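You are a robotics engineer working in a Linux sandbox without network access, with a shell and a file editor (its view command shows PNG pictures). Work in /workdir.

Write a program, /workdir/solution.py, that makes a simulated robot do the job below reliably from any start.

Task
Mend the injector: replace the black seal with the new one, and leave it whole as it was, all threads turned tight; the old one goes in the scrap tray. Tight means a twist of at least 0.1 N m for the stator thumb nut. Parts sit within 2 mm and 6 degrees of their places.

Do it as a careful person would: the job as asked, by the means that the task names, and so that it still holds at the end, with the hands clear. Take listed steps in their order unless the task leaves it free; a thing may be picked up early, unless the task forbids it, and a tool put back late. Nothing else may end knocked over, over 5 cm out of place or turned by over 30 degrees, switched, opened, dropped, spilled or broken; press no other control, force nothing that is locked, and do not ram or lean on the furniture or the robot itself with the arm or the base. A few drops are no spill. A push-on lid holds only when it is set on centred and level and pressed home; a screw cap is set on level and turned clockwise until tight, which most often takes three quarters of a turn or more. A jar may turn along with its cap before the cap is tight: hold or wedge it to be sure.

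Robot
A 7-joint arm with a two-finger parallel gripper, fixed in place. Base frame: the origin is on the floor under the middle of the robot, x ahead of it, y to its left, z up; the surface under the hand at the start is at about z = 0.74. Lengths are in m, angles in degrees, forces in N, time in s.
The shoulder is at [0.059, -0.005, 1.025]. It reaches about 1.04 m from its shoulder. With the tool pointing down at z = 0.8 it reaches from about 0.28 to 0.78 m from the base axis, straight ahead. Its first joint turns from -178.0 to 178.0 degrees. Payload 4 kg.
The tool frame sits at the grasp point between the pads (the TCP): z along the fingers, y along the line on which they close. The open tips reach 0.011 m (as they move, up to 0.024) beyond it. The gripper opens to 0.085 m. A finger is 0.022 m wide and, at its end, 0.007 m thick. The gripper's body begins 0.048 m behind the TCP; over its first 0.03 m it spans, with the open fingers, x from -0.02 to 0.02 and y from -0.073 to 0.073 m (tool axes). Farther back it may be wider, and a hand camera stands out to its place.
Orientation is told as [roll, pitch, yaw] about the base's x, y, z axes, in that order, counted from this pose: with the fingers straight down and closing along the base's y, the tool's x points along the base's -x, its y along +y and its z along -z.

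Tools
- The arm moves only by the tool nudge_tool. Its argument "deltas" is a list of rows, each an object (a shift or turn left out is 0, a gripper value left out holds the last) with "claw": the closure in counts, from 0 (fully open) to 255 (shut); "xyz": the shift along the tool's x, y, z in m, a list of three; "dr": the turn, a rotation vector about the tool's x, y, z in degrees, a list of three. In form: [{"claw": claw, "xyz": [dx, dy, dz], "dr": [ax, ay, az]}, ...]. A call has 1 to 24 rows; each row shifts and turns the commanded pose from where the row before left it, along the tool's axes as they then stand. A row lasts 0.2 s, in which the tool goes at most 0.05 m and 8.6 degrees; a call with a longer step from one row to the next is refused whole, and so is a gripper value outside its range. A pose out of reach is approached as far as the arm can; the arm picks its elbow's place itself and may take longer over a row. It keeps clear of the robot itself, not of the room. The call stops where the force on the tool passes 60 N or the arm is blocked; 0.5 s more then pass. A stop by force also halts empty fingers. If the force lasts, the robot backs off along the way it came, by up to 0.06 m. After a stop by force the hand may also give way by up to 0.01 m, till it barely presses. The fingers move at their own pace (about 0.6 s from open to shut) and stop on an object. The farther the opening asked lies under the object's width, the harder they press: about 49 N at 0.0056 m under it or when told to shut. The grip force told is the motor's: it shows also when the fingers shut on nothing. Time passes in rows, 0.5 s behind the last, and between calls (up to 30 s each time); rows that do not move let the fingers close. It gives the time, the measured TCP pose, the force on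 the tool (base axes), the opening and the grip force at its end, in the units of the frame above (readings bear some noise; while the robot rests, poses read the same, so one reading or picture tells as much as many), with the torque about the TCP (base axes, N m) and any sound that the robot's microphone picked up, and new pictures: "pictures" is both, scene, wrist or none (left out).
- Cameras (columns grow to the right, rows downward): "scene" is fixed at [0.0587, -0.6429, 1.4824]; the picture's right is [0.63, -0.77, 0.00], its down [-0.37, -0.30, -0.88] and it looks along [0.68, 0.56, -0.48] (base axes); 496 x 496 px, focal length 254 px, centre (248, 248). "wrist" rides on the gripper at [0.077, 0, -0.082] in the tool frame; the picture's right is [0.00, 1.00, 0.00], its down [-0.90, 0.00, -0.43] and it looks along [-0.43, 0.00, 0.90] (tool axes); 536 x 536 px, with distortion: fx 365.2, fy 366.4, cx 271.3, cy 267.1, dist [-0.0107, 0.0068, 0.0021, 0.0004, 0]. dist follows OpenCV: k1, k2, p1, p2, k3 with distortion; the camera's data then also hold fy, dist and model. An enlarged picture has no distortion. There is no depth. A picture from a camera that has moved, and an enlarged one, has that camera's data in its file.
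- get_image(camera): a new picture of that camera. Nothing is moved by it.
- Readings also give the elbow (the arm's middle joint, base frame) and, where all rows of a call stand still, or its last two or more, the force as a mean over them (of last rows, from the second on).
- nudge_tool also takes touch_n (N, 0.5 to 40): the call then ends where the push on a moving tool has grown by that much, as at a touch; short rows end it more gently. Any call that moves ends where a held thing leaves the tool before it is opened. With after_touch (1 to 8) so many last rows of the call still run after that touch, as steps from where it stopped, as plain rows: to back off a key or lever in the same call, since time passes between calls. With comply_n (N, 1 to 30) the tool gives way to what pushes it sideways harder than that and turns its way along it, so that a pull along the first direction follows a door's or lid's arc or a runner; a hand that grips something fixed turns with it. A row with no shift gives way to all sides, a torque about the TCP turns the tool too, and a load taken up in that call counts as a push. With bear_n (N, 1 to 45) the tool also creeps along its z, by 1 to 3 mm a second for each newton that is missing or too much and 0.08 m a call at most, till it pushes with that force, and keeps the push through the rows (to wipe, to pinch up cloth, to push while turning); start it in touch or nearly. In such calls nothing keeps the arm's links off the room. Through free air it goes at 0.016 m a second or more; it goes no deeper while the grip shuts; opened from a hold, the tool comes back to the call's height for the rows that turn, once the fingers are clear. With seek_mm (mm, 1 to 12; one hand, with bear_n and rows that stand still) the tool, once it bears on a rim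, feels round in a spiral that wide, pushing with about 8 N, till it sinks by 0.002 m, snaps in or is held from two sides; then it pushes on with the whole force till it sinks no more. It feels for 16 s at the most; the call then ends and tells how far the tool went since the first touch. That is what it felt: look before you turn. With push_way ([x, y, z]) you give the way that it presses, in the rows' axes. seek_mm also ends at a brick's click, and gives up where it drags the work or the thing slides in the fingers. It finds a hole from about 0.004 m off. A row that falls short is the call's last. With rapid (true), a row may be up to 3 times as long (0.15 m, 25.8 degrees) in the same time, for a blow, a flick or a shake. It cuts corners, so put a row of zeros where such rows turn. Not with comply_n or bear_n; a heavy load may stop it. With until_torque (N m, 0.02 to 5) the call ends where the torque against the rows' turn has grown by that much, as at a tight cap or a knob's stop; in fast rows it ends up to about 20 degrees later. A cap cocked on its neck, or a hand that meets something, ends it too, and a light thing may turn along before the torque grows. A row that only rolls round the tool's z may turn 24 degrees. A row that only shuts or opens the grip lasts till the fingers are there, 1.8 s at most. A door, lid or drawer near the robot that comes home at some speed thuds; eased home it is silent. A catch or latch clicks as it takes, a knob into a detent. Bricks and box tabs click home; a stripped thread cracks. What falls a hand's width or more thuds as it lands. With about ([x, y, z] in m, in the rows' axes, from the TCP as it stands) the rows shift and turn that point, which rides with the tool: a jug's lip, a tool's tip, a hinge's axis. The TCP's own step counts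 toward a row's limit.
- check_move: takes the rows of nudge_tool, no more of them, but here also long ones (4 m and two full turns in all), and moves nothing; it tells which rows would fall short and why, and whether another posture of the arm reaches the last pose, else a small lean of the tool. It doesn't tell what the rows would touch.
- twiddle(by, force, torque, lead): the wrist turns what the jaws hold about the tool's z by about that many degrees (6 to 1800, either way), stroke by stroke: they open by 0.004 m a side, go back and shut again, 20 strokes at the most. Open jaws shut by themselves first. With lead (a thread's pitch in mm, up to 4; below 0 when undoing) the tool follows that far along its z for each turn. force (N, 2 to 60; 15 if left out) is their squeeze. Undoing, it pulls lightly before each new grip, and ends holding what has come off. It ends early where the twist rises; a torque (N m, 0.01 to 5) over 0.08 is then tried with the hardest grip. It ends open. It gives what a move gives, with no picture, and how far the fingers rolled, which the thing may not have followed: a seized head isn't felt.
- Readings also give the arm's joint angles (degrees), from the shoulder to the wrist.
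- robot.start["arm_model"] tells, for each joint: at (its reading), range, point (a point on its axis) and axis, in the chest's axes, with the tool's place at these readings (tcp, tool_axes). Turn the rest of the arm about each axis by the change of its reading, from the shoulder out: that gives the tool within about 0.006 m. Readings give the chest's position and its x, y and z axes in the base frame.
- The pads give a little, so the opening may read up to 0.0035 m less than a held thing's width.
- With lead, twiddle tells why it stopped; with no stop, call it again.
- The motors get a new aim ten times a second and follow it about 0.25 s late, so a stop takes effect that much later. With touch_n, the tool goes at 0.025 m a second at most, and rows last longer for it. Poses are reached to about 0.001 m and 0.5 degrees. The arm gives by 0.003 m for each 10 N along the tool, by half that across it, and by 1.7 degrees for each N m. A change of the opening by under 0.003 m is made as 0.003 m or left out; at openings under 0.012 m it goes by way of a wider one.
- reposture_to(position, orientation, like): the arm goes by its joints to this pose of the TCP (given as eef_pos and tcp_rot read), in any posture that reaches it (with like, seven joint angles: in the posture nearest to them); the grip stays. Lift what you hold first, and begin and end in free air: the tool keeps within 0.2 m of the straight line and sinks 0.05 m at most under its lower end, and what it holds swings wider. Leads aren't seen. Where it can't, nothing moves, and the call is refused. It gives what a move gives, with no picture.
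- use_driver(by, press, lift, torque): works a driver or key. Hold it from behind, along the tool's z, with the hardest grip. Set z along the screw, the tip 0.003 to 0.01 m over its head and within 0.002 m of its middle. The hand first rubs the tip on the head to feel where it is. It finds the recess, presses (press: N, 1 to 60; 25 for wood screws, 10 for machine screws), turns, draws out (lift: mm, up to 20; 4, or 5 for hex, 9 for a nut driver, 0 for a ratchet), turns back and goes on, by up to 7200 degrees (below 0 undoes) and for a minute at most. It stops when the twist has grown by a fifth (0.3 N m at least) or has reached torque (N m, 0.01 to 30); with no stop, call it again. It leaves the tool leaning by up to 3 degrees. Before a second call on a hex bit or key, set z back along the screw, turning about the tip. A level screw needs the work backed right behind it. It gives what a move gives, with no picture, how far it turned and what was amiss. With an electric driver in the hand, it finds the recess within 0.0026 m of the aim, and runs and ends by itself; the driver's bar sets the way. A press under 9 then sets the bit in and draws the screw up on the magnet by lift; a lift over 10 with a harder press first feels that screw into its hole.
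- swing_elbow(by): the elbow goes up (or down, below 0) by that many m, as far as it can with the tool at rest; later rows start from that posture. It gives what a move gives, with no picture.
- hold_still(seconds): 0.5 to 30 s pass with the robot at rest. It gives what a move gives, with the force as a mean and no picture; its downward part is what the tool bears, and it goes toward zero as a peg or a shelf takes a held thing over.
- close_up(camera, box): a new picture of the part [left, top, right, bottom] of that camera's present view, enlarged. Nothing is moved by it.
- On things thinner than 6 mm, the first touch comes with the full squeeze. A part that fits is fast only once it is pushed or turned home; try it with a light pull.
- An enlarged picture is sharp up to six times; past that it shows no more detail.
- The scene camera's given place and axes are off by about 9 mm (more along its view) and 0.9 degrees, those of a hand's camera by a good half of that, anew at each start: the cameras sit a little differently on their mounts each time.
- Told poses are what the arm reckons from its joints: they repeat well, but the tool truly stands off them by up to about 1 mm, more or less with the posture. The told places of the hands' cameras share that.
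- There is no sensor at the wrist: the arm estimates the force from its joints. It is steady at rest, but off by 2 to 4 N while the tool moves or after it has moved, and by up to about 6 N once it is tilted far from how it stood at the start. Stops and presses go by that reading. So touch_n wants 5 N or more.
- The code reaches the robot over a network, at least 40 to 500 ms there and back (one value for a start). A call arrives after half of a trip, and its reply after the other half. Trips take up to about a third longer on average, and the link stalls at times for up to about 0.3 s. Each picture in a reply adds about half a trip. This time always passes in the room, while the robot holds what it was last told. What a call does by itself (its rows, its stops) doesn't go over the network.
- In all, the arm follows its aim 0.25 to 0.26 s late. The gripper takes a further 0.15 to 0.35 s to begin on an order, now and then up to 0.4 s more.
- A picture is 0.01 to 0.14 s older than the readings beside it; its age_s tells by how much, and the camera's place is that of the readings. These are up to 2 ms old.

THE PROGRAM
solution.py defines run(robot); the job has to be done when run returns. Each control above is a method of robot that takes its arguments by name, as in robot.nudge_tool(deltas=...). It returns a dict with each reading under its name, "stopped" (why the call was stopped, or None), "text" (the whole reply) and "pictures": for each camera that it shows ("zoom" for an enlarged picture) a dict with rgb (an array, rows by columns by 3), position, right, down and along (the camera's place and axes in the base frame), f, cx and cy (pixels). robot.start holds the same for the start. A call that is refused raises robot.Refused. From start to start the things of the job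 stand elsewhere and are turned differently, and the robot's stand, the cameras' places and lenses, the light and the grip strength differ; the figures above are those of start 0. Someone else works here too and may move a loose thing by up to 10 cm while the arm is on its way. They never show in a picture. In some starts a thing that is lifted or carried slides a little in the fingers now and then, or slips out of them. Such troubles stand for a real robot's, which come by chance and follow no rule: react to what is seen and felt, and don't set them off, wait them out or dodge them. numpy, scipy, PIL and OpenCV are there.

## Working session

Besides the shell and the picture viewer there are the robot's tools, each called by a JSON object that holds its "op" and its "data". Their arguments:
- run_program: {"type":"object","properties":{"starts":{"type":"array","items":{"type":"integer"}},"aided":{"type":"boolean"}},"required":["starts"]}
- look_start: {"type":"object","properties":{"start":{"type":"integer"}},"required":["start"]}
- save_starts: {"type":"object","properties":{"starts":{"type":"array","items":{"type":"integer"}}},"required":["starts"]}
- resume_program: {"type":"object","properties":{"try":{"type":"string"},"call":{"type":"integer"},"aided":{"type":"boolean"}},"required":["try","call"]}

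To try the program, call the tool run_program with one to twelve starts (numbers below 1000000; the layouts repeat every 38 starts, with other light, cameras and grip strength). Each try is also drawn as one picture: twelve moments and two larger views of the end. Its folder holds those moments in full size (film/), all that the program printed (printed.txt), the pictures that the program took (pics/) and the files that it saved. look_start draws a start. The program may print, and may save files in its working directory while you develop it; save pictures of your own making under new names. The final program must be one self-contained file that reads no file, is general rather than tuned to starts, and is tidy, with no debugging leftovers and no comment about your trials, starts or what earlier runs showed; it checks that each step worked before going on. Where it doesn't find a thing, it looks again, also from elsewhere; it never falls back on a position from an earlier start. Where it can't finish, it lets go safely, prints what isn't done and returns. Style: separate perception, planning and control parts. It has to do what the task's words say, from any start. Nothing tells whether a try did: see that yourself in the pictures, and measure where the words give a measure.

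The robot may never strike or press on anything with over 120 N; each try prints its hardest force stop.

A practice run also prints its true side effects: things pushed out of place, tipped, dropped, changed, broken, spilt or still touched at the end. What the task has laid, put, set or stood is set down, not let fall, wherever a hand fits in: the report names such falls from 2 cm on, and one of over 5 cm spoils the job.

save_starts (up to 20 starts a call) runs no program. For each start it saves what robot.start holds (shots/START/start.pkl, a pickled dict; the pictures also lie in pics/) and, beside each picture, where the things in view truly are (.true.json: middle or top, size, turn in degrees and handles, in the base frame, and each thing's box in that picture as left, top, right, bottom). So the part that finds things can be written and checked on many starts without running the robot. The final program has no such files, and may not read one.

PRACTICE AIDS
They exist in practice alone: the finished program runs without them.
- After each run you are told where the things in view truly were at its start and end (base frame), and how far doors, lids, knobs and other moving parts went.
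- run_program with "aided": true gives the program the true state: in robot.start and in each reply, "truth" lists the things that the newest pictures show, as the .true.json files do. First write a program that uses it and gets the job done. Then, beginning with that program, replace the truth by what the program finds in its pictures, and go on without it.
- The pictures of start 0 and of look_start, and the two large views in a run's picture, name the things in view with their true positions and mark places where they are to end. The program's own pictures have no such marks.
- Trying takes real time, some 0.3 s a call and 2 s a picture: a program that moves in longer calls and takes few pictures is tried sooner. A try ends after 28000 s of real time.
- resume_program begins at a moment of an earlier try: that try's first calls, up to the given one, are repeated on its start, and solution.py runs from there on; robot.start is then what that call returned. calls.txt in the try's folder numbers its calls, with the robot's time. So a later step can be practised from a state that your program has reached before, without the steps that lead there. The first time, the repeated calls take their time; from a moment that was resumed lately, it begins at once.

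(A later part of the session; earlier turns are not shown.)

```bash
cd /workdir && wc -l src/*.py && cat src/f_control.py
```

```text
  108 src/a_geometry.py
  222 src/b_vision.py
  116 src/c_bench.py
  243 src/d_parts.py
  207 src/e_planning.py
  196 src/f_control.py
  218 src/g_eyes.py
  253 src/h_hands.py
  113 src/i_job.py
  117 src/z_dev.py
 1793 total


# ======================================================================================
# Control: the arm and its camera
# ======================================================================================

ROWS_PER_CALL = 24
TURN_PER_ROW = 8.0
ROLL_PER_ROW = 23.8


def claw_row(gap):
    return {"claw": int(np.clip(round(255 * (1 - gap / FULL_GAP)), 0, 255))}


def plunge_row(depth):
    return {"xyz": [0.0, 0.0, float(depth)]}


class Arm:
    """Moves the tool and keeps track of the pose that is commanded."""

    def __init__(self, robot):
        self.robot = robot
        self.adopt(robot.start)

    def adopt(self, reading):
        self.reading = reading
        self.aim = self.pose

    @property
    def pose(self):
        roll, pitch, yaw = self.reading["tcp_rot"]
        return tool_pose(self.reading["eef_pos"], yaw, pitch, roll)

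    @property
    def gap(self):
        return self.reading["finger_gap"]

    @property
    def twist(self):
        """How far the tool is turned from the easy yaw, counted the way the wrist went."""
        wrist = self.reading["joint angles"][6]
        return wrist + wrap(twist_of(self.aim) - wrist)

    def send(self, rows, **options):
        """Runs the rows; tells whether the touch or torque that was asked for ended them."""
        for first in range(0, len(rows), ROWS_PER_CALL):
            batch = rows[first:first + ROWS_PER_CALL]
            start = self.aim
            self.reading = self.robot.nudge_tool(deltas=batch, **options)
            for row in batch:
                self.aim = self.aim @ frame(row.get("xyz", [0, 0, 0]), turn(row.get("dr", [0, 0, 0])))
            stopped = self.reading["stopped"] or ""
            way = origin(self.aim) - origin(start)
            if "row's line" in stopped and np.linalg.norm(way) > 0.1 * MM:
                done = (origin(self.pose) - origin(start)) @ way / (way @ way)
                self.aim = shifted(self.aim, (done - 1) * way)
            elif stopped or any(key.startswith("out of reach") for key in self.reading):
                self.aim = self.pose
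                if not stopped:
                    return False
            if "left the tool" in stopped:
                raise Slipped("a part slipped from the fingers")
            if stopped and "asked" not in stopped:
                raise Trouble("the arm was " + stopped)
            if stopped:
                return True
        return False

    def rows_to(self, target, step):
        """Rows to a pose, swinging round the shoulder and keeping the wrist within its range."""
        start, end = origin(self.aim) - SHOULDER, origin(target) - SHOULDER
        swing = wrap(azimuth(end) - azimuth(start))
        shift = turn([0, 0, -swing]) @ end - start
        angles = tool_angles(self.aim)
        change = tool_angles(target) - angles
        change[2] = twist_of(target) - self.twist + swing
        length = np.hypot(np.linalg.norm(shift), np.radians(swing) * max(apart(start, UP), apart(end, UP)))
        count = int(np.ceil(max(length / step, np.abs(change).sum() / TURN_PER_ROW, 1)))
        rows, last = [], self.aim
        for share in np.arange(1, count + 1) / count:
            roll, pitch, yaw = angles + share * change
            position = SHOULDER + turn([0, 0, share * swing]) @ (start + share * shift)
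            pose = within_reach(tool_pose(position, yaw, pitch, roll), 2 * MM)
            hop = inverse(last) @ pose
            rows.append({"xyz": origin(hop).tolist(),
                         "dr": Rotation.from_matrix(hop[:3, :3]).as_rotvec(degrees=True).tolist()})
            last = pose
        return rows

    def roll_rows(self, twist, about=None):
        """Rows that roll the tool to that twist of the wrist, about its z or a parallel through a point."""
        angle = self.twist - twist
        count = max(1, int(np.ceil(abs(angle) / (ROLL_PER_ROW if about is None else TURN_PER_ROW))))
        row = {"dr": [0.0, 0.0, angle / count]}
        if about is not None:
            row["xyz"] = (about - turn(row["dr"]) @ about).tolist()
        return [row] * count

    def move(self, target, step=0.03, gap=None, **options):
        rows = self.rows_to(target, step)
        if gap is not None:
            rows[0].update(claw_row(gap))
        return self.send(rows, **options)

    def rise(self, distance, step=0.02, **options):
        return self.move(shifted(self.aim, distance * UP), step, **options)

    def lower(self, distance, force):
        """Goes straight down by at most that distance; tells whether it touched something."""
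        return self.rise(-distance, 0.004, touch_n=force)

    def travel(self, target, height, gap=None):
        """Goes to a pose by way of a safe height."""
        if self.aim[2, 3] < height - 2 * MM:
            self.rise(height - self.aim[2, 3])
        over = shifted(target, max(0.0, height - target[2, 3]) * UP)
        self.move(over, gap=gap)
        if over[2, 3] > target[2, 3] + 0.1 * MM and self.move(target, 0.02, touch_n=12):
            raise Trouble("something is in the hand's way")

    def settle(self, target, tolerance):
        """Corrects the command until the tool stands at the target, in free air."""
        for _ in range(7):
            miss = origin(target) - origin(self.pose)
            slant = Rotation.from_matrix(target[:3, :3] @ self.pose[:3, :3].T).as_rotvec(degrees=True)
            if np.hypot(*miss[:2]) < tolerance and abs(miss[2]) < 1 * MM and np.linalg.norm(slant) < 0.9:
                return
            if np.linalg.norm(miss) > 12 * MM:
                break
            gain = 1.0 if np.linalg.norm(miss) > 2 * MM else 0.6
            axes = turn(0.6 * slant * (np.linalg.norm(slant) > 0.6)) @ self.aim[:3, :3]
            self.move(frame(origin(self.aim) + gain * miss, axes), 0.01)
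        if np.linalg.norm(origin(target) - origin(self.pose)) > 2 * MM:
            raise Trouble("the arm does not get to its place")

    def grip(self, gap):
        self.send([claw_row(gap)])

    def holds(self, part):
        narrowest = part.width - (5 if part.keyed else 8) * MM
        widest = np.hypot(part.width, part.height) + 1 * MM
        return narrowest < self.gap < widest and self.reading["grasp_force"] > 10

    def rest(self):
        self.adopt(self.robot.hold_still(seconds=1))

    def twiddle(self, **options):
        """Turns what is between the fingers; returns why that ended."""
        self.adopt(self.robot.twiddle(**options))
        return self.reading["stopped"] or ""

    def untwist(self):
        """Brings the arm into a plain posture, with the camera on the far side of the hand."""
        yaw = easy_yaw(origin(self.pose))
        target = tool_pose(at_height(SHOULDER - 0.42 * heading(yaw), 1.08), yaw, 25)
        try:
            self.adopt(self.robot.reposture_to(position=origin(target).tolist(),
                                               orientation=tool_angles(target).tolist(),
                                               like=[wrap(yaw - 180), 15, 0, 85, 0, 55, 0]))
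        except self.robot.Refused:
            self.move(target)


class Camera:
    """Takes pictures with the hand's camera, in the same frame as the arm's readings."""

    def __init__(self, robot, arm):
        self.robot, self.arm = robot, arm
        self.correction = np.eye(4)
        self.lens = View(robot.start["pictures"]["wrist"])
        self.mount = frame(CAMERA_MOUNT, (inverse(arm.pose) @ self.lens.told)[:3, :3])
        self.offsets = []

    def view_of(self, picture):
        self.offsets.append(picture["position"] - place(self.arm.pose, CAMERA_MOUNT))
        return View(picture, self.correction, np.median(self.offsets[-15:], axis=0))

    def wide(self):
        return self.view_of(self.robot.get_image(camera="wrist")["pictures"]["wrist"])

    def zoom(self, point, size):
        """An enlarged view of a square of that size around a point."""
        pose = self.arm.pose @ self.mount @ self.correction
        height, width = self.lens.rgb.shape[:2]
        depth = max((point - origin(pose)) @ pose[:3, 2], 0.05)
        half = np.clip(self.lens.focal[0] * size / 2 / depth, width / 12, min(width, height) / 2)
        u, v = np.clip(self.lens.project(point, pose), half, [width - half, height - half])
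        box = [int(u - half), int(v - half), int(u + half), int(v + half)]
        return self.view_of(self.robot.close_up(camera="wrist", box=box)["pictures"]["zoom"])

    def tool_in(self, view):
        """The tool's pose at the moment of a picture."""
        pose = self.arm.pose
        return shifted(pose, origin(view.told) - place(pose, CAMERA_MOUNT))
```

```bash
cd /workdir && cat src/h_hands.py
```

```text
# ======================================================================================
# Control: handling
# ======================================================================================

NUT_GAP = 25 * MM
NUT_RAISE = 4 * MM          # keeps the fingertips above the boss of the head
STROKE = 300.0
THREAD_LEAD = 0.9 * MM
THREAD_START = 5.8 * MM     # a nut's height over its seat where it meets the thread
PULL = 4 * MM               # the arm's give turns this into a light pull
TIGHT_TORQUE = 0.2          # has to be felt for a nut to count as tight
LAST_TORQUE = 0.3           # about where the pads slip on the knurl
FEELERS = [np.zeros(3)] + [1.2 * MM * heading(angle) for angle in (0, 180, 60, 240, 120, 300)]


class Hands:
    """Takes parts off, sets them down and puts them on."""

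    def __init__(self, arm, eyes, world):
        self.arm, self.eyes, self.world = arm, eyes, world

    def reach_for(self, part, target, gap, height):
        """Brings the open fingers down around a part, by way of that height."""
        arm = self.arm
        over = within_reach(shifted(target, (part.height - part.tips + 4 * MM) * UP))
        arm.travel(over, height, gap)
        arm.settle(over, 0.5 * MM)
        if arm.move(target, 0.004, touch_n=9):
            if arm.pose[2, 3] > target[2, 3] + part.height / 3:
                raise Trouble("the fingers met something on their way to the " + part.name)
            target = shifted(target, (arm.pose[2, 3] - target[2, 3] + 1 * MM) * UP)
        arm.settle(target, 0.5 * MM)

    def draw_up(self, item, pose, distance):
        """Lifts the gripped part straight up from that pose; tells whether it came along freely."""
        arm, mounted = self.arm, item.mounted
        item.held = inverse(arm.pose) @ pose
        item.mounted, item.pose = False, pose
        start = arm.aim
        if arm.rise(distance, 0.004, touch_n=15):
            arm.move(start, 0.004, touch_n=20)
            item.mounted, item.held = mounted, None
            return False
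        arm.rise(max(0.0, safe_height(self.world) - arm.aim[2, 3]))
        if not arm.holds(item.part):
            raise Slipped("the %s slipped from the fingers" % item.part.name)
        self.eyes.see_held(item)
        return True

    def take_hold(self, item, pose, distance):
        """Closes the fingers on a part at that pose and lifts it, gently over the first distance."""
        self.arm.grip(0.0)
        if not self.arm.holds(item.part):
            raise Trouble("the fingers missed the " + item.part.name)
        if not self.draw_up(item, pose, distance):
            raise Trouble("the %s sticks" % item.part.name)

    def grasp(self, item, pose, target, gap, height, distance):
        """Brings the tool to the target by way of that height, and takes the part."""
        item.balked.append(tool_angles(target)[2])
        self.reach_for(item.part, target, gap, height)
        item.balked.clear()
        self.take_hold(item, pose, distance)

    def shift_grip(self, item, yaw):
        """Lets a disc stand on its rim between the fingers, tips the hand forward about it and takes it again."""
        self.arm.grip(self.arm.gap + 8 * MM)
        item.held = None
        self.arm.move(side_grip(item, yaw, RIGHTING_PITCH, 8 * MM)[0], touch_n=20)
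        self.take_hold(item, item.pose, 0.012)

    def let_go(self, item):
        self.arm.grip(self.arm.gap + FINGER_ROOM)
        item.held = None
        self.arm.rise(0.015, 0.005)

    def pick_up(self, item):
        """Takes a part that has just been found standing loose."""
        arm, world, gap = self.arm, self.world, item.part.width + FINGER_ROOM
        if not on_valve(item.pose):
            arm.travel(near_viewpoint(world, item), safe_height(world), gap)
            if not self.eyes.see_loose(item, 6 * MM, 9) or fallen(item.pose):
                raise Trouble("the %s is not where it was" % item.part.name)
        target = grip_pose(item.part, item.pose, grip_yaw(world, item, item.pose))
        self.grasp(item, item.pose, target, gap, arm.aim[2, 3], item.entry if on_valve(item.pose) else 0.012)

    def fetch(self, item):
        """Takes a part that lies awkwardly, and sets it down in a better way."""
        self.grasp(item, item.pose, *fetching_grip(self.world, item), safe_height(self.world), 0.012)
        self.park(item)

    def lift_off(self, item):
        """Lifts a part off its pins or studs."""
        world, gap = self.world, item.part.width + FINGER_ROOM
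        self.eyes.see_valve(grip_yaw(world, item, world.seat_of(item)), gap)
        seat = world.seat_of(item)
        target = grip_pose(item.part, seat, grip_yaw(world, item, seat))
        self.grasp(item, seat, target, gap, safe_height(world), item.entry + 4 * MM)

    def set_down(self, item, point, yaw):
        """Lowers the carried part onto the ground at a point, by touch, and lets go."""
        arm = self.arm
        arm.travel(within_reach(shifted(resting_pose(item, point, yaw), 0.04 * UP)), arm.aim[2, 3])
        settled = self.eyes.see_held(item)
        target = resting_pose(item, point, yaw)
        arm.travel(within_reach(shifted(target, (0.01 if settled else 0.025) * UP)), arm.aim[2, 3])
        for force in (6, 10):
            touched = arm.lower(arm.aim[2, 3] - target[2, 3] + 0.025, force)
            if touched and arm.pose[2, 3] < target[2, 3] + 2 * MM:
                break
        if not touched:
            raise Trouble("the %s found no footing" % item.part.name)
        pose = arm.pose @ item.held
        if item.part.keyed and on_its_side(pose):
            item.pose = shifted(pose, (point[2] - footing(item.part, pose)[2]) * UP)
            self.shift_grip(item, yaw)
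            return self.set_down(item, point, yaw)
        item.laid = point if askew(item) else None
        item.pose = upright(at_height(footing(item.part, pose), point[2] - item.part.foot), yaw_of(pose))
        self.let_go(item)

    def park(self, item):
        """Sets the carried part down on a free place of the bench."""
        twist = np.clip(self.arm.twist, -100, 100) if item.part.keyed and not askew(item) else 0.0
        for _ in range(5):
            spot = parking_spot(self.world, item)
            if self.eyes.ground_is(BARE, spot, 0.05, easy_yaw(spot) + twist):
                return self.set_down(item, spot, easy_yaw(spot) + twist)
        raise Trouble("no free place on the bench")

    def lay_in_tray(self, item):
        world = self.world
        if not self.eyes.ground_is(RED, origin(world.tray), 0.03, easy_yaw(origin(world.tray))):
            world.tray = self.eyes.find_slab(SCRAP_TRAY, world.tray)
            raise Trouble("the tray had to be found again")
        self.set_down(item, world.ground(origin(world.tray)), easy_yaw(origin(world.tray)))

    def fitting_pose(self, item):
        """The tool's pose that has the carried part on its seat."""
        seat = self.world.seat_of(item)
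        if item.part.keyed:
            return seat @ inverse(item.held)
        return holding_pose(item.held, origin(seat) + THREAD_START * UP, easy_yaw(origin(seat)) + MOST_TWIST)

    def insert(self, item):
        """Lowers the carried part over its pins or studs; tells whether it went all the way."""
        arm, keyed = self.arm, item.part.keyed
        self.eyes.see_valve(tool_angles(self.fitting_pose(item))[2])
        over = item.entry + 3 * MM - (0.0 if keyed else THREAD_START)
        for offset in FEELERS:
            arm.travel(within_reach(shifted(self.fitting_pose(item), (over + 3 * MM) * UP)), arm.aim[2, 3])
            if not self.eyes.see_held(item):
                return False
            target = shifted(self.fitting_pose(item), offset)
            arm.settle(within_reach(shifted(target, over * UP)), 0.25 * MM)
            for force in (9, 15) if keyed else (6,):
                arm.lower(arm.aim[2, 3] - target[2, 3] + 6 * MM, force)
                if arm.pose[2, 3] < target[2, 3] + (2.5 if keyed else 1.4) * MM:
                    return True
            arm.rise(target[2, 3] + over + 3 * MM - arm.aim[2, 3], 0.005)
        return False

    def press_home(self, item):
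        """Pushes an inserted part onto its seat and lets go."""
        self.arm.lower(0.016, 20)
        item.pose = self.world.seat_of(item)
        self.let_go(item)

    def nut_grip(self, nut, yaw):
        return shifted(grip_pose(NUT, self.world.seat_of(nut), yaw), NUT_RAISE * UP)

    def reach_for_nut(self, nut):
        yaw = easy_yaw(origin(self.world.seat_of(nut)))
        self.eyes.see_valve(yaw, NUT_GAP)
        self.reach_for(NUT, self.nut_grip(nut, yaw), NUT_GAP, safe_height(self.world))

    def regrip_nut(self, twist, depth=0.0):
        """Opens the fingers, rolls the wrist to that twist and grips the nut again, that much deeper."""
        self.arm.send([plunge_row(depth), claw_row(NUT_GAP)] + self.arm.roll_rows(twist) + [claw_row(0.0)])
        if not self.arm.holds(NUT):
            raise Trouble("the fingers missed the thumb nut")

    def turn_nut(self, nut, twist, about=None):
        """Turns the gripped nut until the wrist has that twist; tells whether it stopped earlier."""
        before = self.arm.twist
        stopped = self.arm.send(self.arm.roll_rows(twist, about), until_torque=LAST_TORQUE)
        nut.undone += self.arm.twist - before
        return stopped

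    def unscrew(self, nut):
        """Undoes a nut, pulling lightly, until it follows the hand; then lifts it."""
        arm = self.arm
        self.reach_for_nut(nut)
        for stroke in range(14):
            self.regrip_nut(-STROKE / 2, PULL if stroke else 0.0)
            before = arm.pose[2, 3]
            arm.send([plunge_row(-PULL)] + arm.roll_rows(STROKE / 2))
            nut.undone = min(nut.undone + STROKE, 360 * THREAD_START / THREAD_LEAD)
            risen = arm.pose[2, 3] - before
            pose = upright(origin(self.world.seat_of(nut)) + (THREAD_START + risen - 1 * MM) * UP)
            if risen > 0.6 * PULL and self.draw_up(nut, pose, 0.01):
                return
        raise Trouble("the thumb nut does not come off")

    def start_thread(self, nut):
        """Turns an inserted nut by nearly a turn; tells whether the thread then holds it."""
        arm, held = self.arm, nut.held
        nut.mounted, nut.held = True, None
        arm.send([plunge_row(3 * MM)])
        self.turn_nut(nut, -MOST_TWIST, origin(held))
        before = arm.pose[2, 3]
        arm.send([plunge_row(-3 * MM - PULL)])
        if arm.pose[2, 3] > before + PULL / 2:
            nut.mounted, nut.held = False, held
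            return False
        arm.send([plunge_row(PULL), claw_row(NUT_GAP)])
        return True

    def screw_home(self, nut):
        """Runs down the nut that is between the fingers and turns it tight; tells whether it went all the way."""
        arm = self.arm
        target = self.nut_grip(nut, tool_angles(arm.aim)[2])
        arm.move(target, 0.004, touch_n=9)
        arm.settle(target, 0.5 * MM)
        while nut.undone > 1.5 * STROKE:
            self.regrip_nut(STROKE / 2)
            if self.turn_nut(nut, -STROKE / 2):
                break
        arm.send([claw_row(NUT_GAP)] + arm.roll_rows(60))
        for _ in range(3):
            stopped = arm.twiddle(by=1080, torque=TIGHT_TORQUE, lead=THREAD_LEAD / MM)
            nut.undone -= arm.reading["fingers rolled"]
            if stopped:
                arm.twiddle(by=60, torque=LAST_TORQUE, lead=THREAD_LEAD / MM)
                break
        arm.rise(0.015, 0.005)
        if "rose to the torque" not in stopped:
            raise Trouble("the thumb nut does not get tight")
        return nut.undone < 2.5 * STROKE

    def recover(self):
        """Backs out after a step has failed, and notes a part that has left the fingers."""
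        arm, item = self.arm, self.world.carried
        arm.rest()
        if item is not None and not arm.holds(item.part):
            pose = arm.pose @ item.held
            item.pose = upright(self.world.ground(origin(pose)) - item.part.foot * UP, yaw_of(pose))
            item.held = None
        if self.world.carried is None and arm.reading["grasp_force"] > 2:
            arm.grip(arm.gap + 0.01)
        arm.rise(max(0.0, safe_height(self.world) - arm.aim[2, 3]), 0.01, touch_n=15)
```

```bash
cd /workdir && cat src/i_job.py
```

```text
# ======================================================================================
# The job
# ======================================================================================

ATTEMPTS = 6


class Job:
    """The steps of the repair. Each can be begun again from wherever it broke off."""

    def __init__(self, robot):
        self.robot, self.world, self.arm = robot, World(), Arm(robot)
        self.eyes = Eyes(robot, self.arm, self.world)
        self.hands = Hands(self.arm, self.eyes, self.world)

    def steps(self):
        world = self.world
        outer = world.nuts + [world.head, world.ring]
        return ([("find the valve, the tray and the new seal", self.eyes.survey)]
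                + [("take off the " + item.part.name, partial(self.take_off, item)) for item in outer]
                + [("lay the black seal in the scrap tray", partial(self.scrap, world.old_seal))]
                + [("put on the " + item.part.name, partial(self.put_on, item))
                   for item in (world.new_seal, world.ring, world.head)]
                + [("screw on a thumb nut", partial(self.screw_on, nut)) for nut in world.nuts]
                + [("try the first thumb nut again", partial(self.screw_on, world.nuts[0]))])

    def take(self, item):
        """Gets a part into the fingers, from its seat or from where it lies."""
        for _ in range(6):
            if item.held is not None:
                return
            if not item.mounted:
                self.eyes.find(item)
            if item.mounted:
                (self.hands.lift_off if item.part.keyed else self.hands.unscrew)(item)
            elif awkward(self.world, item):
                self.hands.fetch(item)
            else:
                self.hands.pick_up(item)
        if item.held is None:
            raise Trouble("the %s does not stand up" % item.part.name)

    def take_off(self, item):
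        self.take(item)
        self.hands.park(item)

    def scrap(self, item):
        self.take(item)
        self.hands.lay_in_tray(item)
        if not self.eyes.lies_in_tray(item):
            raise Trouble("the black seal is not in the tray")

    def start_over(self, item, reason):
        """Sets the carried part down, so that the next attempt takes it afresh."""
        self.hands.recover()
        if item.held is not None:
            self.hands.park(item)
        raise Trouble("the %s %s" % (item.part.name, reason))

    def put_on(self, item):
        self.take(item)
        if not self.hands.insert(item):
            self.start_over(item, "did not go on")
        self.hands.press_home(item)
        if not self.eyes.sits(item):
            raise Trouble("the %s does not sit right" % item.part.name)
        item.mounted = True

    def screw_on(self, nut):
        hands = self.hands
        if nut.mounted:
            hands.reach_for_nut(nut)
        else:
            self.take(nut)
            if not (hands.insert(nut) and hands.start_thread(nut)):
                self.start_over(nut, "did not catch its thread")
        if not hands.screw_home(nut):
            self.take(nut)
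            self.start_over(nut, "jammed before it was home")
        nut.undone = 0.0

    def attempt(self, step):
        """Runs a step, backing out and beginning it again when it fails; tells whether it worked."""
        for count in range(ATTEMPTS):
            try:
                if count:
                    self.hands.recover()
                step()
                return True
            except (Trouble, self.robot.Refused) as trouble:
                print("Trouble:", trouble)
        return False

    def clear_hand(self):
        """Sets down whatever is carried, and draws the hand back from the work."""
        self.hands.recover()
        if self.world.carried is not None:
            self.hands.park(self.world.carried)
        yaw = easy_yaw(origin(self.arm.pose))
        self.arm.travel(tool_pose(at_height(SHOULDER - 0.45 * heading(yaw), 1.05), yaw), 1.0)

    def run(self):
        left = self.steps()
        while left and self.attempt(left[0][1]):
            left.pop(0)
        self.attempt(self.clear_hand)
        print("Not done: " + "; ".join(name for name, _ in left) if left else "The injector is mended.")


def run(robot):
    Job(robot).run()
```

```bash
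cd /workdir && cat src/a_geometry.py src/e_planning.py
```

```text
"""Replaces the rotor seal of an injector valve and puts the valve together again.

Parts of this file: geometry, perception, planning, control, and the job itself.
Lengths are in m, angles in degrees, poses are 4 x 4 matrices in the base frame.
"""
from collections import namedtuple
from functools import partial
from itertools import product

import cv2
import numpy as np
from scipy import ndimage, signal
from scipy.optimize import least_squares
from scipy.spatial.transform import Rotation

# ======================================================================================
# Geometry
# ======================================================================================

MM = 0.001
UP = np.array([0.0, 0.0, 1.0])
BENCH_Z = 0.74
TOOL_DOWN = np.diag([-1.0, 1.0, -1.0])
CAMERA_MOUNT = np.array([0.077, 0.0, -0.082])
FULL_GAP = 0.085


class Trouble(Exception):
    """A step did not work out."""


class Slipped(Trouble):
    """The held part has left the fingers."""


def wrap(angle, period=360.0):
    return (angle + period / 2) % period - period / 2


def azimuth(vector):
    return np.degrees(np.arctan2(vector[1], vector[0]))


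def heading(angle):
    return np.array([np.cos(np.radians(angle)), np.sin(np.radians(angle)), 0.0])


def turn(rotation_vector):
    return Rotation.from_rotvec(rotation_vector, degrees=True).as_matrix()


def frame(position=(0, 0, 0), axes=np.eye(3)):
    pose = np.eye(4)
    pose[:3, :3], pose[:3, 3] = axes, position
    return pose


def upright(position, yaw=0.0):
    return frame(position, turn([0, 0, yaw]))


def tool_pose(position, yaw, pitch=0.0, roll=0.0):
    lean = Rotation.from_euler("xyz", [roll, pitch, yaw], degrees=True)
    return frame(position, lean.as_matrix() @ TOOL_DOWN)


def tool_angles(pose):
    return Rotation.from_matrix(pose[:3, :3] @ TOOL_DOWN).as_euler("xyz", degrees=True)


def shifted(pose, shift):
    return frame(pose[:3, 3] + shift, pose[:3, :3])


def levels(pose, heights):
    return [shifted(pose, height * UP) for height in heights]


def place(pose, points):
    return np.asarray(points, float) @ pose[:3, :3].T + pose[:3, 3]


def origin(pose):
    return pose[:3, 3].copy()


def yaw_of(pose):
    return azimuth(pose[:3, 0])


def tilt_of(pose):
    return np.degrees(np.arccos(np.clip(pose[2, 2], -1, 1)))


def apart(a, b):
    """Level distance of two points."""
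    return float(np.hypot(a[0] - b[0], a[1] - b[1]))


def at_height(point, z):
    return np.array([point[0], point[1], z])


def mm(*values):
    return np.array(values, float) * MM


inverse = np.linalg.inv


# ======================================================================================
# Planning
# ======================================================================================

SHOULDER = np.array([0.059, -0.005, 1.025])
ARM_SPAN = 0.7345
HAND_LENGTH = 0.3095
FINGER_HALF_WIDTH = 11 * MM
CLEAR_Z = BODY_Z + VALVE_TOP + 16 * MM
MOST_TWIST = 165.0
RIGHTING_PITCH = 60.0
FINGER_ROOM = 14 * MM
VALVE_RADIUS = 30 * MM


def tip_reach(gap):
    """How far the fingertips reach beyond the TCP at an opening."""
    return np.sqrt(0.0571 ** 2 - (0.0376 - (FULL_GAP - gap) / 2) ** 2) - 0.0331


def easy_yaw(point):
    """The tool's yaw that leaves the wrist in the middle of its range."""
    return azimuth(point - SHOULDER) + 180


def twist_of(pose):
    """How far a tool pose is turned from the easy yaw."""
    return wrap(tool_angles(pose)[2] - easy_yaw(origin(pose)))


def grip_yaw(world, item, pose):
    """The tool's yaw that closes the fingers along a part's holes, easy here and at its seat."""
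    def strain(quarter):
        return max(abs(wrap(yaw_of(p) + quarter - easy_yaw(origin(p)))) for p in (pose, world.seat_of(item)))

    return yaw_of(pose) + min((90, -90), key=strain) if item.part.keyed else easy_yaw(origin(pose))


def safe_height(world):
    """The TCP's height at which the fingers and their load pass over the valve."""
    item = world.carried
    hanging = 0.0 if item is None else -footing(item.part, frame(axes=TOOL_DOWN) @ item.held)[2]
    return CLEAR_Z + max(tip_reach(0.0), hanging)


def within_reach(pose, spare=4 * MM):
    """A tool pose, leant about the fingertips just as far as the arm needs to get there."""
    pivot = place(pose, [0, 0, 18 * MM])
    axis = heading(easy_yaw(pivot) + 90)
    for lean in np.arange(0, 50, 0.1):
        leant = frame(pivot, turn(lean * axis)) @ shifted(pose, -pivot)
        if np.linalg.norm(place(leant, [0, 0, -HAND_LENGTH]) - SHOULDER) < ARM_SPAN - spare:
            return leant
    raise Trouble("a place is out of reach")


def viewpoint(point, yaw, z, ahead):
    """An upright tool pose at height z, with a point that far towards the camera's side."""
    return within_reach(tool_pose(at_height(point + ahead * heading(yaw), z), yaw), 10 * MM)


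def overlook(point, distance, inward=0.0):
    """A tool pose whose camera looks straight down on a point from that distance."""
    yaw = easy_yaw(point)
    leaning = tool_pose([0, 0, 0], yaw, 25)
    camera = point + distance * UP + inward * heading(yaw)
    return within_reach(shifted(leaning, camera - place(leaning, CAMERA_MOUNT)), 20 * MM)


def above_floor(tool, width, floor):
    """A tool pose, raised if need be so that the closed fingertips stay clear of a level."""
    corners = [[x, y, tip_reach(width)] for x in (-FINGER_HALF_WIDTH, FINGER_HALF_WIDTH)
               for y in (-width / 2, width / 2)]
    return shifted(tool, max(0.0, floor + 1 * MM - place(tool, corners)[:, 2].min()) * UP)


def grip_pose(part, pose, yaw):
    """The tool's pose to grip a part from above. The fingers may reach past a seal on its rotor or pedestal."""
    tool = within_reach(tool_pose(origin(pose) + (part.tips + tip_reach(part.width)) * UP, yaw), 6 * MM)
    raised = pose[2, 3] > PEDESTAL_Z - 3.5 * MM
    return above_floor(tool, part.width, pose[2, 3] + part.foot - raised * ROTOR_HEIGHT)


def on_valve(pose):
    return pose[2, 3] > BODY_Z - 0.012


def crowding(world, item, tool, gap):
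    """How far the open hand comes too close to what stands around a loose part."""
    sections = [(11 * MM, gap / 2, tip_reach(gap)), (11 * MM, gap / 2 + 7 * MM, tip_reach(gap)),
                (11 * MM, gap / 2 + 12 * MM, -0.01), (0.02, gap / 2 + 0.03, -0.048), (0.038, 0.045, -0.078)]
    outline = [[a * x, b * y, z] for x, y, z in sections for a in (-1, 0, 1) for b in (-1, 0, 1) if a or b]
    points = place(tool, outline + [[0.09, y, -0.07] for y in (-0.045, 0, 0.045)])

    def from_column(middle, radius):
        return np.linalg.norm(points[:, :2] - middle[:2], axis=1) - radius

    obstacles = [(from_column(origin(world.stand), VALVE_RADIUS), BODY_Z + VALVE_TOP)]
    obstacles += [(from_column(origin(other.pose), other.part.width / 2), other.pose[2, 3] + other.part.height)
                  for other in world.loose_items(but=item)]
    for slab, pose in world.slabs():
        outside = outside_of(slab, pose, points)
        obstacles.append((outside if slab.floor == slab.top else np.abs(outside + 2 * MM) - 2 * MM, BENCH_Z + slab.top))
    return max((5 * MM - distance[points[:, 2] < top - 1 * MM]).max(initial=0) for distance, top in obstacles)


def near_viewpoint(world, item):
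    top = place(item.pose, item.part.height * UP)
    return viewpoint(top, grip_yaw(world, item, item.pose), top[2] + 0.055, 0.02)


def awkward(world, item):
    """Whether a loose part can't be gripped in the way that it has to be put on."""
    if on_valve(item.pose):
        return False
    tools = [near_viewpoint(world, item), grip_pose(item.part, item.pose, grip_yaw(world, item, item.pose))]
    return (fallen(item.pose) or len(item.balked) > 1
            or any(crowding(world, item, tool, item.part.width + FINGER_ROOM) > 0 for tool in tools))


def side_grip(item, yaw, pitch, aside=0.0):
    """A tool pose with a loose part between the fingertips, and how wide the part is that way."""
    part, ground = item.part, footing(item.part, item.pose)
    rims = [(part.width / 2, z) for z in (part.foot, part.height)] if part.keyed else mm([5.5, 0], [8.5, 10], [8.5, 22])
    outline = place(item.pose, [radius * heading(angle) + z * UP for radius, z in rims for angle in range(0, 360, 30)])
    middle, closing = outline.mean(0) if part.keyed else place(item.pose, KNURL), heading(yaw + 90)
    across = (outline - middle) @ closing
    width = np.ptp(across)
    tool = tool_pose([0, 0, 0], yaw, pitch)
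    on_pad = [aside - 5.5 * MM * pitch / RIGHTING_PITCH, 0, tip_reach(width) - 5.5 * MM]
    tool = shifted(tool, middle + (across.min() + width / 2) * closing - place(tool, on_pad))
    return above_floor(within_reach(tool, 6 * MM), width, ground[2]), width


def fetching_grip(world, item):
    """The tool's pose and opening to grip a part that lies awkwardly.

    One that has fallen over is first gripped from above and laid where there is room, a nut with its
    knurl towards the robot. There it is gripped with the hand tipped forward, so that tipping the hand
    back raises it by a quarter turn.
    """
    where = footing(item.part, item.pose)
    easy = easy_yaw(where)
    wish = wrap(azimuth(item.pose[:3, 2]) - easy) if on_its_side(item.pose) else 0.0
    has_room = item.laid is not None and apart(where, item.laid) < 0.04
    if fallen(item.pose) and has_room and abs(wish) < 25 and not item.balked:
        tool, width = side_grip(item, easy + wish, RIGHTING_PITCH)
        return tool, width + FINGER_ROOM
    choices = []
    for change, pitch, aside in product(range(-180, 180, 15), (0, -20, 20), mm(0, -4, 4, -8, 8)):
        twist = np.clip(wrap(wish + change), -MOST_TWIST, MOST_TWIST)
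        tool, width = side_grip(item, easy + twist, pitch, aside)
        gap = width + 0.7 * FINGER_ROOM
        cost = (10 * crowding(world, item, tool, gap) + abs(aside) + 2 * (width - item.part.width)) / MM
        cost += 60 * sum(abs(wrap(easy + twist - yaw, 180)) < 35 for yaw in item.balked)
        cost += abs(change) / 30 + abs(pitch) / 4
        choices.append((cost, tool, gap))
    return min(choices, key=lambda choice: choice[0])[1:]


def lean_of(tool):
    return 180 - tilt_of(tool)


def askew(item):
    """Whether the carried part lies at a slant in the fingers."""
    return lean_of(item.held) > 20


def holding_pose(held, position, yaw):
    """The tool's pose, at about that yaw, that brings a held part upright to a position."""
    tool = inverse(held)
    return upright(position, yaw - tool_angles(tool)[2]) @ tool


def resting_pose(item, point, yaw):
    """The tool's pose that has the carried part squarely on the ground, on an end or on its side."""
    pitch = np.degrees(np.arctan2(item.held[0, 2], -item.held[2, 2])) * (abs(item.held[1, 2]) < 0.9)
    tool = tool_pose(point, yaw, wrap(pitch - 8, 90) + 8)
    return shifted(tool, point - footing(item.part, tool @ item.held))


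def parking_spot(world, item):
    """A bare, well reachable place near the valve and far from the bench's edge.

    Where a part is to be stood up, the hand also needs room to tip.
    """
    bench, valve = world.bench, origin(world.stand)
    room = bench.clearance()
    for other in world.loose_items(but=item):
        room = np.minimum(room, bench.distance_to(origin(other.pose)) - other.part.width / 2 - 0.008)
    reach, way = bench.distance_to(SHOULDER), bench.distance_to(valve)
    cost = way + 2 * np.maximum(0.09 - room, 0) + 1.5 * np.maximum(np.abs(reach - 0.53) - 0.09, 0)
    cost += (1 if item.part.keyed else 3) * np.maximum(0.3 - world.inland, 0)
    cost[(room < 0.06) | (way < 0.15) | (reach < 0.34) | (reach > 0.68)] = np.inf
    if askew(item):
        cost += 10 * np.maximum(np.abs(reach - 0.53) - 0.015, 0)
        for along in (-0.2, -0.13, -0.06, 0.06, 0.11):
            under_hand = bench.points + (bench.points - SHOULDER) * (along / np.maximum(reach, 0.1))[..., None]
            cost += 10 * np.maximum(0.14 - np.linalg.norm((under_hand - valve)[..., :2], axis=-1), 0)
            cost += (along > -0.15) * np.maximum(0.06 - bench.look_up(room, under_hand), 0)
    index = peak(-cost)
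    if np.isinf(cost[index]):
        raise Trouble("no free place on the bench")
    return bench.points[index]
```

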